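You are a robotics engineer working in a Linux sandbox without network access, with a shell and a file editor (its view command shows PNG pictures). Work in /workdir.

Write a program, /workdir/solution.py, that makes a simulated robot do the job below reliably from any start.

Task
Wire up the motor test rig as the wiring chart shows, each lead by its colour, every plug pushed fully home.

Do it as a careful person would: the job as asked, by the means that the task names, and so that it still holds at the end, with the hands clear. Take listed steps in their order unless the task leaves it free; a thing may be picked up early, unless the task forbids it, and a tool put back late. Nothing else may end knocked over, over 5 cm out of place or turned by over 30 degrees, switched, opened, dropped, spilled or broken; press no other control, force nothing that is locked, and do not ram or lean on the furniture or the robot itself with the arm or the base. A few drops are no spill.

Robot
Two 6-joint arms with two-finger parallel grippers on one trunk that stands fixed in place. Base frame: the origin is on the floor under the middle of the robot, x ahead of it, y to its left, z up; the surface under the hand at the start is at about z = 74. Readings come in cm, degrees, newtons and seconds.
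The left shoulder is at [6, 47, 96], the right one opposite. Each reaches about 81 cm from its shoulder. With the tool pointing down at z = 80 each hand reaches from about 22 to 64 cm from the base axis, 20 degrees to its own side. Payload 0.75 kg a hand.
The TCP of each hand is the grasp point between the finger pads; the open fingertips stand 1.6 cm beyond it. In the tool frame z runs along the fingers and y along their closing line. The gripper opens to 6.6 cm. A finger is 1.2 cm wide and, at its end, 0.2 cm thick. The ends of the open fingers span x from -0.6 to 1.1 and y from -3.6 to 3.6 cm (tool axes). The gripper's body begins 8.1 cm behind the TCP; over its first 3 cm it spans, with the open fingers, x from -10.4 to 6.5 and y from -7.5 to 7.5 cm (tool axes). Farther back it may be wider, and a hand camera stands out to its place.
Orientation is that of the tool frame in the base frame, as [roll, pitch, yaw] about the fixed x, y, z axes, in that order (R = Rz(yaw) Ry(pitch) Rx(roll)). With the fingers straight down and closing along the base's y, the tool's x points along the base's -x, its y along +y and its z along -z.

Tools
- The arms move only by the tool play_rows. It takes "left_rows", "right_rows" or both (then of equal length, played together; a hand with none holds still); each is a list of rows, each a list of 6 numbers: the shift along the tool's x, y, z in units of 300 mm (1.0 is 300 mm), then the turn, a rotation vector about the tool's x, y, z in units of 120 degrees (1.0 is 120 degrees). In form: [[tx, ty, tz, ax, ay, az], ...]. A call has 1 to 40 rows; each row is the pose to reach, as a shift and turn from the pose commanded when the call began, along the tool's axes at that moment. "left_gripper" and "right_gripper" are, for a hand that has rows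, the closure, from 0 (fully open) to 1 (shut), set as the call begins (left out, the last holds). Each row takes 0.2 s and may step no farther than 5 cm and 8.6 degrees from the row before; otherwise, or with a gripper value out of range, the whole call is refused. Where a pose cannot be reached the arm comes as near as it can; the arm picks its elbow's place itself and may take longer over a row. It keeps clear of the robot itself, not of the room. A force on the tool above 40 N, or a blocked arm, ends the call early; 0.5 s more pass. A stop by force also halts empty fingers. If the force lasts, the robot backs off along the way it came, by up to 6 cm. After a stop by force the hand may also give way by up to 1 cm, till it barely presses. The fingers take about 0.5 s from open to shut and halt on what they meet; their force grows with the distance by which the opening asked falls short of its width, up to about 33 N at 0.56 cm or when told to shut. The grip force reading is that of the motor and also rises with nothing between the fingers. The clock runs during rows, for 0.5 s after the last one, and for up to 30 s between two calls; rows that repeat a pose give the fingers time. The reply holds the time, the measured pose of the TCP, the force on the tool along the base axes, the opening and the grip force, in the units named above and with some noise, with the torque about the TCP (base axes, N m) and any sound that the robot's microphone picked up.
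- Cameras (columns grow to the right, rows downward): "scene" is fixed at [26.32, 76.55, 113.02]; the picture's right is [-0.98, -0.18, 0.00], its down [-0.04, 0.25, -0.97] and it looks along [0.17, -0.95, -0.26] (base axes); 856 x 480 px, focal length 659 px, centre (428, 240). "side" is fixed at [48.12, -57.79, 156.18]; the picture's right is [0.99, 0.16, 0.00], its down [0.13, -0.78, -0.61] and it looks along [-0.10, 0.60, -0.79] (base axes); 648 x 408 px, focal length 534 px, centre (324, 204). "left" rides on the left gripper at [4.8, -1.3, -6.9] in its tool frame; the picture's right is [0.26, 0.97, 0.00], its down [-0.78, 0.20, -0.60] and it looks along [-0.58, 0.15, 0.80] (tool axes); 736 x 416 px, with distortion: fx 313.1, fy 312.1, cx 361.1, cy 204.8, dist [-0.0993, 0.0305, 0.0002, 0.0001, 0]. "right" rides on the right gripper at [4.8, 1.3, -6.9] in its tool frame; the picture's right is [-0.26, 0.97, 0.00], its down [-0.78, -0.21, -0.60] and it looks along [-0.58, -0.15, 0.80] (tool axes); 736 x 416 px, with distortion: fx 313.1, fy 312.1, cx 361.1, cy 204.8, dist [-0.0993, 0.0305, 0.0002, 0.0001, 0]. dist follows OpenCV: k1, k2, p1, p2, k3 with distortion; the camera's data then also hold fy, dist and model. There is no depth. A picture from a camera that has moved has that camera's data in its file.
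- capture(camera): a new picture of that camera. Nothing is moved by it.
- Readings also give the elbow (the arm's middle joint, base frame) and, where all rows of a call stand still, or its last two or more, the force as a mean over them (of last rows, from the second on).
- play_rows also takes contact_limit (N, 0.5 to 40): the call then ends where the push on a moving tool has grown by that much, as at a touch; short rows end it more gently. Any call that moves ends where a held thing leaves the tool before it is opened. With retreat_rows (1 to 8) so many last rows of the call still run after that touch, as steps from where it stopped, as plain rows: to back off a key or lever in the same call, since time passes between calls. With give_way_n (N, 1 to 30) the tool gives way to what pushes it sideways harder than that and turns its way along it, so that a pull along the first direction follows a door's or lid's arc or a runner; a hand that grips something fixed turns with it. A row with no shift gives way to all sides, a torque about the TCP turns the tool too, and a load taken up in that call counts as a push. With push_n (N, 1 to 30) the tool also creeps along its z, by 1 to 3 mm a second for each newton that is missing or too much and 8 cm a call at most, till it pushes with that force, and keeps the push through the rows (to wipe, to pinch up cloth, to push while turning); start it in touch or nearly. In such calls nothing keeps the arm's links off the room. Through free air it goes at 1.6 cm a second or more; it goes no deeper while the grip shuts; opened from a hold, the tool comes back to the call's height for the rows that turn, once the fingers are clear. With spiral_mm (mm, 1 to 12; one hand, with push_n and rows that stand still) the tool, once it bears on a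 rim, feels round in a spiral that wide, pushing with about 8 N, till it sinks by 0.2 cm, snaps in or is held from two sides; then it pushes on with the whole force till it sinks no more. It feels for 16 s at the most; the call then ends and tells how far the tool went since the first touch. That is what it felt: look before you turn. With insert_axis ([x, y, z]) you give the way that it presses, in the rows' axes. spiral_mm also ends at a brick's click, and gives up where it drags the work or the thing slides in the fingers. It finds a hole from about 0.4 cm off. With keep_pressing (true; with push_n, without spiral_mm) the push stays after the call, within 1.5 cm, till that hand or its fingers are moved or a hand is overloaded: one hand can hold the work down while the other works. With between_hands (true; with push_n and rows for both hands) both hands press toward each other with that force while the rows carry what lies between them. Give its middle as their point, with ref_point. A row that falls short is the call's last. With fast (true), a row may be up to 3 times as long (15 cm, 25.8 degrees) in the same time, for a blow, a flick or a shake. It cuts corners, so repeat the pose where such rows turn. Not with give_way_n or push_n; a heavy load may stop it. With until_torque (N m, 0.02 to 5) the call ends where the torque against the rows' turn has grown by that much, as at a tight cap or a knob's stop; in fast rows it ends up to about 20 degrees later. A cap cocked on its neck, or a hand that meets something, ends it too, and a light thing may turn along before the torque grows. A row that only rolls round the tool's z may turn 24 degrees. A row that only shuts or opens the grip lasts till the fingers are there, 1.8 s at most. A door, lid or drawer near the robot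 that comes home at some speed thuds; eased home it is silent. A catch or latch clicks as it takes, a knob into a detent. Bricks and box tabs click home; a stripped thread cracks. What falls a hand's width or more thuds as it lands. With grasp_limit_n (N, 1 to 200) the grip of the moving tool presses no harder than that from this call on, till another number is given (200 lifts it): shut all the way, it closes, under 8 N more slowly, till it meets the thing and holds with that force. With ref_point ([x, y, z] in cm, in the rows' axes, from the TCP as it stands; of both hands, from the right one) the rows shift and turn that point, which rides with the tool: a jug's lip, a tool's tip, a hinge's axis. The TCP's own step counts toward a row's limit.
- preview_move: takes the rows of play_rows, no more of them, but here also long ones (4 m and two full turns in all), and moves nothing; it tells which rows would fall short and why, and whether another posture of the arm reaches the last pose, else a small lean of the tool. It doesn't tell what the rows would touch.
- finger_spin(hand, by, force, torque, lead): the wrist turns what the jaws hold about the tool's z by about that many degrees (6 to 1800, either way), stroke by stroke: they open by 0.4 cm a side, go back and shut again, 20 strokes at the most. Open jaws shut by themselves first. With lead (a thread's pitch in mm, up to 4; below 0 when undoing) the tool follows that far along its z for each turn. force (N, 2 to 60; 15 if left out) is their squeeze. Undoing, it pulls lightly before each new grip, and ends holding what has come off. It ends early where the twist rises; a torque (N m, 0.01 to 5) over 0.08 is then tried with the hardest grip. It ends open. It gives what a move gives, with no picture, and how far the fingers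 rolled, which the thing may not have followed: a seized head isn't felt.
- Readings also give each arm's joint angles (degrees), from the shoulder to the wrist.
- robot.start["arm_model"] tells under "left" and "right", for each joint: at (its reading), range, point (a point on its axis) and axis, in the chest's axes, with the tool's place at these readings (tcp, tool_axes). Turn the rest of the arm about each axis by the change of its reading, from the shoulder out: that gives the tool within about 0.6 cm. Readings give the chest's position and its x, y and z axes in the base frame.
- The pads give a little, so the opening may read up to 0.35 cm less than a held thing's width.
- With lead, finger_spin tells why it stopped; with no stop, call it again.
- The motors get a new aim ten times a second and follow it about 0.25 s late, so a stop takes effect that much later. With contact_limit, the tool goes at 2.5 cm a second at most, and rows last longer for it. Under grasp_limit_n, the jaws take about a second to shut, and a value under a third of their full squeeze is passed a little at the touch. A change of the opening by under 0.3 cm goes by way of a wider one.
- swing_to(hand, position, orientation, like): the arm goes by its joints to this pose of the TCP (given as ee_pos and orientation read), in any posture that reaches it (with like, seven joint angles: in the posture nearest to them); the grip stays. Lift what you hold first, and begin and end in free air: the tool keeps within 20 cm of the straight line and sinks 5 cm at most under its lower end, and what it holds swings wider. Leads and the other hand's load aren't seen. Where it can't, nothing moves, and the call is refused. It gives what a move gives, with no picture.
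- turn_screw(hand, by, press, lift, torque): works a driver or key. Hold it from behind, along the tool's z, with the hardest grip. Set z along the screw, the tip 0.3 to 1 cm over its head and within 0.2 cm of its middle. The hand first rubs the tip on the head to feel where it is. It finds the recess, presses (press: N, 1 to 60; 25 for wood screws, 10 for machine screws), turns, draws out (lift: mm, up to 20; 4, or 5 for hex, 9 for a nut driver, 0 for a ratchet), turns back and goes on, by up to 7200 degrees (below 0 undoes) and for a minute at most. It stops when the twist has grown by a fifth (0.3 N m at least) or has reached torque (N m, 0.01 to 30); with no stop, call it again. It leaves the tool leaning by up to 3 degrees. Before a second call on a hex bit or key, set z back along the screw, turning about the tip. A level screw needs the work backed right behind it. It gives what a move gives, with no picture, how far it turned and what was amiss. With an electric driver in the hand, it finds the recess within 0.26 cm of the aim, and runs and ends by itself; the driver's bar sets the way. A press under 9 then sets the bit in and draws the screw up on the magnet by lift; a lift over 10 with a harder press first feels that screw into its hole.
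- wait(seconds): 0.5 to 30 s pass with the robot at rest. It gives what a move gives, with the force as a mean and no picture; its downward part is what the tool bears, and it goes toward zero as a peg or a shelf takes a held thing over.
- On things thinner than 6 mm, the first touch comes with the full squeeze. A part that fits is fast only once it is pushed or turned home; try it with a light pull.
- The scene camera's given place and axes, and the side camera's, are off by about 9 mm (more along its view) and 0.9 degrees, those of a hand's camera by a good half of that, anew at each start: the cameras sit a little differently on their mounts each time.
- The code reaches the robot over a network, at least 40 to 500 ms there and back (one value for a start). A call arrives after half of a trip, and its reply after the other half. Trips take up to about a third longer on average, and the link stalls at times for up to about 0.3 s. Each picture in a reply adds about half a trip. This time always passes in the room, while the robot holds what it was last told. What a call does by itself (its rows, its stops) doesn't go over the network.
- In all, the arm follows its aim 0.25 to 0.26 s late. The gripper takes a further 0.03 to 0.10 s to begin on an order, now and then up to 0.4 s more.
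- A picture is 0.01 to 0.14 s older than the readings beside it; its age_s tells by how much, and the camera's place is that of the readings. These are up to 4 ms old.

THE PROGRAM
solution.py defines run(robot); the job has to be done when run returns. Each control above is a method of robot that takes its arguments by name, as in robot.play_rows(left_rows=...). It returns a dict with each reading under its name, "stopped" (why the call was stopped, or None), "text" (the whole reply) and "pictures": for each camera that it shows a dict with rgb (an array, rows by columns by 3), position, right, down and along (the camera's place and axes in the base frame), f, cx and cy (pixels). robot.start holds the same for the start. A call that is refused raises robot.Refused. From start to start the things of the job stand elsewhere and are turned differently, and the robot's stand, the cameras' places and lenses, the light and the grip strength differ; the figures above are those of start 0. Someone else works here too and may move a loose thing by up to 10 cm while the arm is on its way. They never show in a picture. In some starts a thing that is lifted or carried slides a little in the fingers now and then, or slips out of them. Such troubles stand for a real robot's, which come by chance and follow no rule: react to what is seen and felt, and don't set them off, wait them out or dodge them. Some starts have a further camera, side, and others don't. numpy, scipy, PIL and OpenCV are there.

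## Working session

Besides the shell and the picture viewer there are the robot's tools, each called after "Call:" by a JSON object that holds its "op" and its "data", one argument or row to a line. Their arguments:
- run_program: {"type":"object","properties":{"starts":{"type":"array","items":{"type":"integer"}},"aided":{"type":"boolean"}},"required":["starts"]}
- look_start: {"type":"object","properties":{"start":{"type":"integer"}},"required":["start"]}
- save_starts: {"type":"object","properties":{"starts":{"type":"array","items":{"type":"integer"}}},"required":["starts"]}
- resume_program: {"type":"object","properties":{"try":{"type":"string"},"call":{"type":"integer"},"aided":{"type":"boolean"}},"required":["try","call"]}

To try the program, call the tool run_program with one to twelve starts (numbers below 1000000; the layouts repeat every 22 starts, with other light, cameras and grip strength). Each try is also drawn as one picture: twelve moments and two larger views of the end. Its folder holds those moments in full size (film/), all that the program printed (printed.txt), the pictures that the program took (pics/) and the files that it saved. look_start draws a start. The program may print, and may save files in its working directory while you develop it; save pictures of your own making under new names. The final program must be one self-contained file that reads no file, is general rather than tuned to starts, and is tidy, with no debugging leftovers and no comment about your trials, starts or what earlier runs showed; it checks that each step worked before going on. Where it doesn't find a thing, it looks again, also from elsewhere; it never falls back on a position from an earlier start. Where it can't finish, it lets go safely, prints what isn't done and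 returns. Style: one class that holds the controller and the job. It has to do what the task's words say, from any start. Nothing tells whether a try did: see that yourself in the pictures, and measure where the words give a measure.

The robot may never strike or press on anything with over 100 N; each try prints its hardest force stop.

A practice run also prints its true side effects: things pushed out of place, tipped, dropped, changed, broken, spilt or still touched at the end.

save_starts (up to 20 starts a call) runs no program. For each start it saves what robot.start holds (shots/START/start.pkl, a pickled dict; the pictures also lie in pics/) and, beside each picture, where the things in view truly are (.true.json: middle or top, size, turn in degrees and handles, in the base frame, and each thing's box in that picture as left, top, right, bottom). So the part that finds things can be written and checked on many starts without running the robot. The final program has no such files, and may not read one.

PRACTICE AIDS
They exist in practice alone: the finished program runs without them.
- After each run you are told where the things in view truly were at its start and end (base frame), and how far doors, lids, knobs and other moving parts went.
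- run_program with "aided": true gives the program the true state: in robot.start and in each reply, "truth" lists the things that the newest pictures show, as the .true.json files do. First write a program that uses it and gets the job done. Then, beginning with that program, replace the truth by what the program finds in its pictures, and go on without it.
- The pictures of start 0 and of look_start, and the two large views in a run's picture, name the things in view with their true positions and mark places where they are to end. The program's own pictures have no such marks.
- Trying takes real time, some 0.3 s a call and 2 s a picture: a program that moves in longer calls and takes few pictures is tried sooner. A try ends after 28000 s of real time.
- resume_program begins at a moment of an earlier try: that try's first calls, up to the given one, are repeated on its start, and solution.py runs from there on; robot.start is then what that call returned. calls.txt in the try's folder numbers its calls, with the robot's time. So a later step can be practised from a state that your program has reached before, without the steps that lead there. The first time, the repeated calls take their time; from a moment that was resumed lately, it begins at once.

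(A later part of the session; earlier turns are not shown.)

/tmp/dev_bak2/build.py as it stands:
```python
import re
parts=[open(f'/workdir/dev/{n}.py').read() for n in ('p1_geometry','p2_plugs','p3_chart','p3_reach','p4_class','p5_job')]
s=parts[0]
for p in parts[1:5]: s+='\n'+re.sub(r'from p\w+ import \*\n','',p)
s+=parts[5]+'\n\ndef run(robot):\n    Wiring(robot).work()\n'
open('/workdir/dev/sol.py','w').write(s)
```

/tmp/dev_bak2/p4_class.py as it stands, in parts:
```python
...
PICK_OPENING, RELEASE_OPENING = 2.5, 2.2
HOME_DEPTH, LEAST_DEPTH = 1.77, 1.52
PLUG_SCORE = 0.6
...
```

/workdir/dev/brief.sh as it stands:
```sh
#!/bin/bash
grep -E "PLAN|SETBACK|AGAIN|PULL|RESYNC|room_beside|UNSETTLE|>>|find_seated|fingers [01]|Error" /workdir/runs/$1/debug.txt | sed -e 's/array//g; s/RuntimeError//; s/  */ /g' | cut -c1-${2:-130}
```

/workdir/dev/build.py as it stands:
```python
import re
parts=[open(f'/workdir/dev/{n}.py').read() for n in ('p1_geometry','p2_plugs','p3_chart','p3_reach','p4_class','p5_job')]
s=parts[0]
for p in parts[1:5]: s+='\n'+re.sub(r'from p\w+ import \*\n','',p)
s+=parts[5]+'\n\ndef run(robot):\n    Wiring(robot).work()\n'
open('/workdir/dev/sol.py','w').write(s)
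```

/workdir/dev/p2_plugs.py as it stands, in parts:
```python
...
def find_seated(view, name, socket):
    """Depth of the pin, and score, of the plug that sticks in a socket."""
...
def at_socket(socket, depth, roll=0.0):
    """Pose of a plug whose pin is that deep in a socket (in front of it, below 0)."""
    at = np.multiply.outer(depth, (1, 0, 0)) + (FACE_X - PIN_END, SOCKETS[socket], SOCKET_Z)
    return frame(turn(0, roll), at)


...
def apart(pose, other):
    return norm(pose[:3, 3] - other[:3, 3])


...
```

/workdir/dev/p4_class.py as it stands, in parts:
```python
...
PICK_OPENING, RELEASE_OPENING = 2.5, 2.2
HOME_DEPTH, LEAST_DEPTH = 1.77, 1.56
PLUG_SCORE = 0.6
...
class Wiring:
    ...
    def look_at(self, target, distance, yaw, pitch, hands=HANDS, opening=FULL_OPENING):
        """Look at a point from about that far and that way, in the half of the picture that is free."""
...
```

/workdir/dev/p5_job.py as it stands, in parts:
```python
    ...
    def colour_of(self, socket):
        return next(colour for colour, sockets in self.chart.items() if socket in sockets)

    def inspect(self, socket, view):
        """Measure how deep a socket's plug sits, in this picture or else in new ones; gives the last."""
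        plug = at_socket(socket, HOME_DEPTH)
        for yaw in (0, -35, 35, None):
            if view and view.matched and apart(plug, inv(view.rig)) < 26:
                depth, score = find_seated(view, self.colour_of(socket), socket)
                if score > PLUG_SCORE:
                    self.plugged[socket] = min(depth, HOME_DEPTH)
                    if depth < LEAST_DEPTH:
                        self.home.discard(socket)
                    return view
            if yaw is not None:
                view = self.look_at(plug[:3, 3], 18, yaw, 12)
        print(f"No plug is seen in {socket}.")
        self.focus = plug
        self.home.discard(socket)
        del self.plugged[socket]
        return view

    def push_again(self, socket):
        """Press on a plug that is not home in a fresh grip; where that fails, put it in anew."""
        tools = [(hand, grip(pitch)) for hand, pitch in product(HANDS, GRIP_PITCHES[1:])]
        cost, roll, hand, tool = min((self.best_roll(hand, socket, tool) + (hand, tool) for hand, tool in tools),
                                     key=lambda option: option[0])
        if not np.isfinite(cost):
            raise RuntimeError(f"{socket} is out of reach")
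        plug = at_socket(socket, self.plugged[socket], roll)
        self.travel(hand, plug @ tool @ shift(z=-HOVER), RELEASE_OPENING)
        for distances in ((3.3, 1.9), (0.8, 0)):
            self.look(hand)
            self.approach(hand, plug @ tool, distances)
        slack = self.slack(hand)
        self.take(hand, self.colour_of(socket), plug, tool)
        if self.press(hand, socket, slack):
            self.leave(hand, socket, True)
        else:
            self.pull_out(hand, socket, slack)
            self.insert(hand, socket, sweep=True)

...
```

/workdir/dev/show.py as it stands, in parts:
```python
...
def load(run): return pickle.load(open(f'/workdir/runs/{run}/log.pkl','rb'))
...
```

```bash
cd /workdir; python3 - <<'E'
p='dev/p5_job.py'; s=open(p).read()
a=s.index('    def inspect('); b=s.index('    def push_again(')
s=s[:a]+'''    def inspect(self, socket, view):
        """Measure how deep a socket's plug sits, in this picture or else in new ones; gives the last."""
        plug, depths = at_socket(socket, HOME_DEPTH), []
        for yaw in (0, -35, 35, None):
            if view and view.matched and apart(plug, inv(view.rig)) < 26:
                depth, score = find_seated(view, self.colour_of(socket), socket)
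                if score > 0.5:
                    depths.append(min(depth, HOME_DEPTH))
            if yaw is None or depths and (max(depths) > LEAST_DEPTH or socket not in self.home):
                break
            view = self.look_at(plug[:3, 3], 18, yaw, 12)
        self.plugged[socket] = max(depths, default=0)
        if self.plugged[socket] < LEAST_DEPTH:
            self.home.discard(socket)
        if not depths:
            print(f"No plug is seen in {socket}.")
            self.focus = plug
            del self.plugged[socket]
        return view

'''+s[b:]
open(p,'w').write(s)
p='dev/p4_class.py'; s=open(p).read()
s=s.replace("1.77, 1.56","1.77, 1.52")
open(p,'w').write(s)
import json,glob
for k in range(22):
    f=glob.glob(f'shots/{k}/pics/*.true.json')
    for g in f:
        T=json.load(open(g)); T=T if isinstance(T,list) else T.get('things',T)
        r=[t for t in T if 'rig' in t['name']]
        if r: print(k,r[0]['centre'][:2],r[0]['yaw']+90,end=' | '); break
E
python3 dev/build.py
```

```text
0 [48.1, -8.3] 0.0 | 1 [47.9, 4.9] -3.0 | 2 [42.6, -7.2] 0.0 | 3 [46.2, -2.1] 3.0 | 4 [46.7, -2.5] 4.0 | 5 [48.0, 11.7] -2.0 | 6 [40.4, 2.8] -1.0 | 7 [46.7, -7.3] 2.0 | 8 [46.9, -6.7] 5.0 | 9 [50.6, -7.7] 0.0 | 10 [47.1, -14.4] 4.0 | 11 [42.0, -16.4] 3.0 | 12 [48.9, 4.7] 0.0 | 13 [49.5, -4.8] 0.0 | 14 [46.9, 15.0] 5.0 | 15 [39.6, -5.0] 3.0 | 16 [51.1, -9.0] 2.0 | 17 [47.6, 2.1] -2.0 | 18 [38.5, 1.7] -1.0 | 19 [49.8, -3.9] 0.0 | 20 [43.5, 7.9] 0.0 | 21 [48.2, -1.6] -1.0 | 
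```

Call:
{"op": "run_program", "data": {
  "starts": [14,18,16,11],
  "aided": true
}}

```text
start 14: the program ran to its end; ended at 656 s after 400 calls; force stops 0; side effects: none; picture: runs/017_start14/film.png
truly, at the start (base frame, cm): red test lead middle [32.8, 32.5, 75.7]; red plug middle [32.2, 19.0, 76.0], turned -175.0 degrees; red plug middle [35.8, 19.3, 76.0], turned 6.0 degrees; yellow test lead middle [36.1, -4.8, 75.7]; yellow plug middle [33.1, 8.4, 76.0], turned 5.0 degrees; yellow plug middle [36.7, 8.8, 76.0], turned -175.0 degrees; black test lead middle [39.5, 36.2, 75.6]; black plug middle [39.1, 19.6, 76.0], turned 5.0 degrees; black plug middle [42.7, 19.9, 76.0], turned 5.0 degrees; green test lead middle [43.0, -4.1, 75.7]; green plug middle [40.1, 9.1, 76.0], turned -178.0 degrees; green plug middle [43.7, 9.4, 76.0], turned -175.0 degrees; blue test lead middle [50.0, -3.5, 75.7]; blue plug middle [47.0, 9.7, 76.0], turned -175.0 degrees; blue plug middle [50.6, 10.0, 76.0], turned -176.0 degrees; motor test rig middle [46.9, 15.0, 81.0], turned -85.0 degrees
truly, at the end (base frame, cm): red test lead middle [42.0, 35.7, 79.4]; red plug middle [51.5, 29.1, 79.4], turned -85.0 degrees; red plug middle [50.5, 39.6, 79.4], turned -83.0 degrees; yellow test lead middle [39.4, 17.2, 77.4]; yellow plug middle [51.9, 23.9, 79.4], turned -84.0 degrees; yellow plug middle [52.7, 15.2, 79.4], turned -86.0 degrees; black test lead middle [38.7, 26.8, 77.2]; black plug middle [53.1, 10.4, 79.4], turned -87.0 degrees; black plug middle [50.1, 45.2, 79.4], turned 95.0 degrees; green test lead middle [46.4, -6.1, 77.3]; green plug middle [53.5, 5.6, 79.4], turned -82.0 degrees; green plug middle [54.7, -8.3, 79.4],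 turned 95.0 degrees; blue test lead middle [44.9, -9.3, 78.6]; blue plug middle [53.9, 0.9, 79.4], turned -85.0 degrees; blue plug middle [55.2, -13.5, 79.4], turned 95.0 degrees; motor test rig middle [47.0, 15.0, 81.0], turned -85.0 degrees
Setback: the plug is not where it was
Setback: supply + is out of reach in this grip
All ten plugs are home.
calls 400 clock 656.1 real 1376

start 18: the program ran to its end; ended at 1213 s after 567 calls; force stops 0; side effects: none; picture: runs/017_start18/film.png
truly, at the start (base frame, cm): red test lead middle [26.3, 20.5, 75.7]; red plug middle [24.3, 7.2, 76.0], turned 179.0 degrees; red plug middle [27.9, 7.1, 76.0], turned 0.0 degrees; yellow test lead middle [25.8, -16.9, 75.7]; yellow plug middle [24.2, -3.4, 76.0], turned 0.0 degrees; yellow plug middle [27.8, -3.5, 76.0], turned 179.0 degrees; black test lead middle [33.3, 23.5, 75.6]; black plug middle [31.3, 7.1, 76.0], turned 0.0 degrees; black plug middle [34.9, 7.0, 76.0], turned 0.0 degrees; green test lead middle [32.8, -16.9, 75.7]; green plug middle [31.2, -3.5, 76.0], turned 176.0 degrees; green plug middle [34.8, -3.6, 76.0], turned 179.0 degrees; blue test lead middle [39.8, -17.0, 75.7]; blue plug middle [38.2, -3.6, 76.0], turned 179.0 degrees; blue plug middle [41.8, -3.6, 76.0], turned 179.0 degrees; motor test rig middle [38.5, 1.7, 81.0], turned -91.0 degrees
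truly, at the end (base frame, cm): red test lead middle [30.2, 23.2, 77.6]; red plug middle [21.8, 7.5, 76.0], turned 154.0 degrees; red plug middle [44.5, 25.8, 79.4], turned -88.0 degrees; yellow test lead middle [25.8, -16.9, 75.7]; yellow plug middle [24.2, -3.4, 76.0], turned 0.0 degrees; yellow plug middle [27.8, -3.5, 76.0], turned 176.0 degrees; black test lead middle [35.4, 29.8, 77.2]; black plug middle [31.9, 7.1, 76.0], turned -1.0 degrees; black plug middle [44.6, 31.4, 79.4], turned -90.0 degrees; green test lead middle [32.5, -16.6, 77.7]; green plug middle [44.0, -8.3, 79.4], turned 89.0 degrees; green plug middle [44.0, -22.3, 79.4], turned -90.0 degrees; blue test lead middle [36.0, -16.7, 80.0]; blue plug middle [43.9, -27.5, 79.4], turned -91.0 degrees; blue plug middle [44.0, -13.1, 79.4], turned 90.0 degrees; motor test rig middle [38.5, 1.7, 81.0], turned -91.0 degrees
Setback: voltmeter - is not made out
Setback: the plug is not where it was
Setback: the plug is not where it was
Setback: supply + is out of reach in this grip
Setback: the plug is not where it was
Setback: no loose red plug was found
Setback: no loose red plug was found
Setback: no loose red plug was found
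Setback: no loose red plug was found
Setback: no loose red plug was found
Setback: no loose red plug was found
calls 567 clock 1213.0 real 1972

start 16: the program ran to its end; ended at 527 s after 351 calls; force stops 0; side effects: none; picture: runs/017_start16/film.png
truly, at the start (base frame, cm): red test lead middle [37.9, 9.2, 75.7]; red plug middle [36.6, -4.2, 76.0], turned -178.0 degrees; red plug middle [40.2, -4.1, 76.0], turned 3.0 degrees; yellow test lead middle [39.2, -28.2, 75.7]; yellow plug middle [36.9, -14.8, 76.0], turned 2.0 degrees; yellow plug middle [40.6, -14.7, 76.0], turned -178.0 degrees; black test lead middle [44.8, 12.5, 75.6]; black plug middle [43.6, -4.0, 76.0], turned 2.0 degrees; black plug middle [47.2, -3.8, 76.0], turned 2.0 degrees; green test lead middle [46.2, -27.9, 75.7]; green plug middle [43.9, -14.6, 76.0], turned 179.0 degrees; green plug middle [47.6, -14.4, 76.0], turned -178.0 degrees; blue test lead middle [53.2, -27.6, 75.7]; blue plug middle [50.9, -14.3, 76.0], turned -178.0 degrees; blue plug middle [54.5, -14.2, 76.0], turned -179.0 degrees; motor test rig middle [51.1, -9.0, 81.0], turned -88.0 degrees
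truly, at the end (base frame, cm): red test lead middle [44.0, 6.5, 77.3]; red plug middle [56.3, 4.8, 79.4], turned 92.0 degrees; red plug middle [55.9, 15.4, 79.4], turned -89.0 degrees; yellow test lead middle [43.6, -6.6, 77.4]; yellow plug middle [56.5, -0.4, 79.4], turned 100.0 degrees; yellow plug middle [56.7, -9.1, 79.4], turned 93.0 degrees; black test lead middle [44.3, 3.4, 77.1]; black plug middle [56.9, -13.9, 79.4], turned -96.0 degrees; black plug middle [55.7, 21.0, 79.4], turned 93.0 degrees; green test lead middle [48.0, -30.0, 78.1]; green plug middle [57.0, -18.7, 79.4], turned -86.0 degrees; green plug middle [57.6, -32.7, 79.4], turned 93.0 degrees; blue test lead middle [48.1, -33.3, 78.4]; blue plug middle [57.2, -23.5, 79.4], turned -90.0 degrees; blue plug middle [57.8, -37.9, 79.4], turned 93.0 degrees
Setback: the plug is not where it was
All ten plugs are home.
calls 351 clock 527.3 real 1099

start 11: the program ran to its end; ended at 660 s after 339 calls; force stops 0; side effects: none; picture: runs/017_start11/film.png
truly, at the start (base frame, cm): red test lead middle [28.6, 1.7, 75.7]; red plug middle [27.4, -11.8, 76.0], turned -178.0 degrees; red plug middle [31.0, -11.6, 76.0], turned 4.0 degrees; yellow test lead middle [30.4, -35.7, 75.7]; yellow plug middle [27.9, -22.4, 76.0], turned 3.0 degrees; yellow plug middle [31.6, -22.2, 76.0], turned -177.0 degrees; black test lead middle [35.4, 5.0, 75.6]; black plug middle [34.5, -11.5, 76.0], turned 3.0 degrees; black plug middle [38.0, -11.3, 76.0], turned 3.0 degrees; green test lead middle [37.4, -35.3, 75.7]; green plug middle [34.9, -22.1, 76.0], turned 179.0 degrees; green plug middle [38.6, -21.9, 76.0], turned -178.0 degrees; blue test lead middle [44.4, -35.0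, 75.7]; blue plug middle [41.9, -21.7, 76.0], turned -178.0 degrees; blue plug middle [45.5, -21.5, 76.0], turned -178.0 degrees; motor test rig middle [42.0, -16.4, 81.0], turned -87.0 degrees
truly, at the end (base frame, cm): red test lead middle [33.9, 2.1, 77.4]; red plug middle [46.9, -2.6, 79.4], turned -88.0 degrees; red plug middle [46.6, 8.0, 79.4], turned -88.0 degrees; yellow test lead middle [40.7, -20.5, 78.6]; yellow plug middle [47.3, -7.7, 79.4], turned -90.0 degrees; yellow plug middle [47.7, -16.4, 79.4], turned -88.0 degrees; black test lead middle [35.0, -4.5, 76.9]; black plug middle [48.0, -21.2, 79.4], turned -93.0 degrees; black plug middle [46.3, 13.6, 79.4], turned 93.0 degrees; green test lead middle [38.1, -30.0, 77.7]; green plug middle [48.1, -26.0, 79.4], turned -84.0 degrees; green plug middle [48.8, -40.0, 79.4], turned 85.0 degrees; blue test lead middle [38.8, -40.1, 78.2]; blue plug middle [48.4, -30.8, 79.4], turned -88.0 degrees; blue plug middle [49.1, -45.2, 79.4], turned 93.0 degrees; motor test rig middle [42.0, -16.4, 81.0], turned -87.0 degrees
Setback: the plug is not where it was
All ten plugs are home.
calls 339 clock 659.6 real 1292
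```

```bash
cd /workdir; for s in 18 14; do echo == $s; dev/brief.sh 017_start$s 110 | grep -v -E "None snap|depth 1\.[678].* s (1|0\.[789])|room_beside \[2\.[12]. 2\.[12].\]|fingers 1\.0"; done
```

```text
== 18
[0] UNSETTLE 4.0
[24] PLAN voltmeter - right from [ 3.14 -5.65] 93 pitch 21 skew,roll [-10. -20.] spot None
[43] SETBACK connect ('voltmeter - is not made out')
[52] PLAN voltmeter - right from [-0.34 -5.58] 90 pitch 33 skew,roll [ 5. -10.] spot None
[54] SETBACK connect ('the plug is not where it was')
[56] PLAN voltmeter - right from [-2.1 -5.87] 77 pitch 33 skew,roll [-0. 5.] spot None
[58] room_beside [0.95 2.25]
[85] PLAN voltmeter + right from [-3.71 -5.62] 90 pitch 27 skew,roll [-0. 0.] spot None
[114] PLAN motor S- right from [ -2.82 -27.56] 123 pitch 21 skew,roll [ 5. -10.] spot None
[116] SETBACK connect ('the plug is not where it was')
[116] PLAN motor S- right from [ -4.48 -29.89] 1 pitch 27 skew,roll [-0. -5.] spot None
[118] room_beside [0.85 2.25]
[144] PLAN motor S+ right from [-7.35 -5.37] 91 pitch 27 skew,roll [-0. 0.] spot None
[172] PLAN supply - left from [-3.76 6.2 ] -92 pitch 33 skew,roll [-0. 0.] spot None
[207] PLAN supply + left from [-10.76 6.27] -90 pitch 33 skew,roll [ 0. -5.] spot None
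[217] SETBACK connect ('supply + is out of reach in this grip')
[223] fingers 1.99 0.1
[225] PLAN supply + left from [-3.95 -0.06] -41 pitch 33 skew,roll [5. 5.] spot None
[254] PLAN ammeter IN left from [-14.29 5.97] -90 pitch 27 skew,roll [ -0. -15.] spot None
[256] SETBACK connect ('the plug is not where it was')
[307] SETBACK connect ('no loose red plug was found')
[359] SETBACK connect ('no loose red plug was found')
[411] SETBACK connect ('no loose red plug was found')
[463] SETBACK connect ('no loose red plug was found')
[515] SETBACK connect ('no loose red plug was found')
[567] SETBACK connect ('no loose red plug was found')
[567] SETBACK connect SystemError('limit')
== 14
[0] UNSETTLE 4.0
[25] PLAN voltmeter - right from [ 3.14 -5.63] 93 pitch 39 skew,roll [-15. -15.] spot None
[58] find_seated blue voltmeter - depth 1.38 s 0.97 true [([ 5.19, -28.83, 4. ])]
[58] AGAIN voltmeter -
[74] PLAN voltmeter + right from [-3.77 -5.6 ] 93 pitch 33 skew,roll [ 0. -10.] spot None
[76] room_beside [2.25 0.9 ]
[113] PLAN motor S- right from [-0.31 -5.5 ] 92 pitch 33 skew,roll [ -5. -15.] spot None
[115] SETBACK connect ('the plug is not where it was')
[115] PLAN motor S- right from [-2.18 -5.8 ] 81 pitch 33 skew,roll [ 0. -10.] spot None
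[167] PLAN motor S+ left from [-7.35 -5.39] 93 pitch 21 skew,roll [-5. -5.] spot None
[196] PLAN supply - left from [-3.77 6.24] -91 pitch 27 skew,roll [-0. 0.] spot None
[225] PLAN supply + left from [-10.7 6.33] -90 pitch 33 skew,roll [-0. 0.] spot None
[235] SETBACK connect ('supply + is out of reach in this grip')
[243] PLAN supply + left from [-4.14 -0.18] -38 pitch 33 skew,roll [ 5. 15.] spot None
[272] PLAN ammeter IN left from [-14.3 5.94] -89 pitch 27 skew,roll [-0. -5.] spot None
[274] room_beside [2.25 1.35]
[301] PLAN motor - left from [-7.25 6.19] -91 pitch 27 skew,roll [-0. 0.] spot None
[331] find_seated black motor - depth 1.83 s 0.52 true [([ 5.78, -4.89, 4. ])]
[335] PLAN motor + left from [-10.75 -5.6 ] 92 pitch 21 skew,roll [-5. 0.] spot None
[363] PLAN ammeter OUT left from [-14.39 -5.53] 91 pitch 27 skew,roll [-5. 0.] spot None
[397] find_seated green motor S+ depth 1.94 s 0.73 true [([ 5.76, -9.71, 4. ])]
```

View /workdir/runs/017_start18/film.png

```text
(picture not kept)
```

```bash
cd /workdir; ls; ls dev; wc -l dev/p*.py; cat solution.py; ls runs | tail -20
```

```text
dev
pics
runs
shots
solution.py
start0
v
__pycache__
ba0.py
brief.sh
build.py
cal1.py
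cal2.py
cal3.py
common.py
dbg.py
draw.py
drift.py
fin0.py
fin1.py
fin2.py
fr.py
fr2.py
fr3.py
fr4.py
fr5.py
g1.py
g2.py
g3.py
g4.py
g5.py
g6.py
geo.json
h1.py
h2.py
k1.py
kin.py
lag1.py
mont.py
off1.py
off2.pkl
off2.py
off3.py
old
p1_geometry.py
p2_base.py
p2_plugs.py
p3_chart.py
p3_reach.py
p4_class.py
p5_job.py
pl1.py
pl2.py
plugviews.pkl
sh1.py
sh2.py
sh3.py
sheet.py
show.py
sol.py
state.pkl
t1.py
trk.py
wrap.py
x1.py
x2.py
x3.py
x4.py
z1.py
  395 dev/p1_geometry.py
  176 dev/p2_base.py
  184 dev/p2_plugs.py
   69 dev/p3_chart.py
   58 dev/p3_reach.py
  355 dev/p4_class.py
  387 dev/p5_job.py
   53 dev/pl1.py
   10 dev/pl2.py
 1687 total
import sys; sys.path.insert(0,'/workdir/dev')
import wrap
def run(robot):
    wrap.debug(robot,limit=520)
004_start2
004_start9
005_start0
006_start0
007_start0
008_start0
009_start0
009_start11
010_start0
011_start0
012_start0
013_start0
014_start0
015_start0
016_start0
016_start3
017_start11
017_start14
017_start16
017_start18
```

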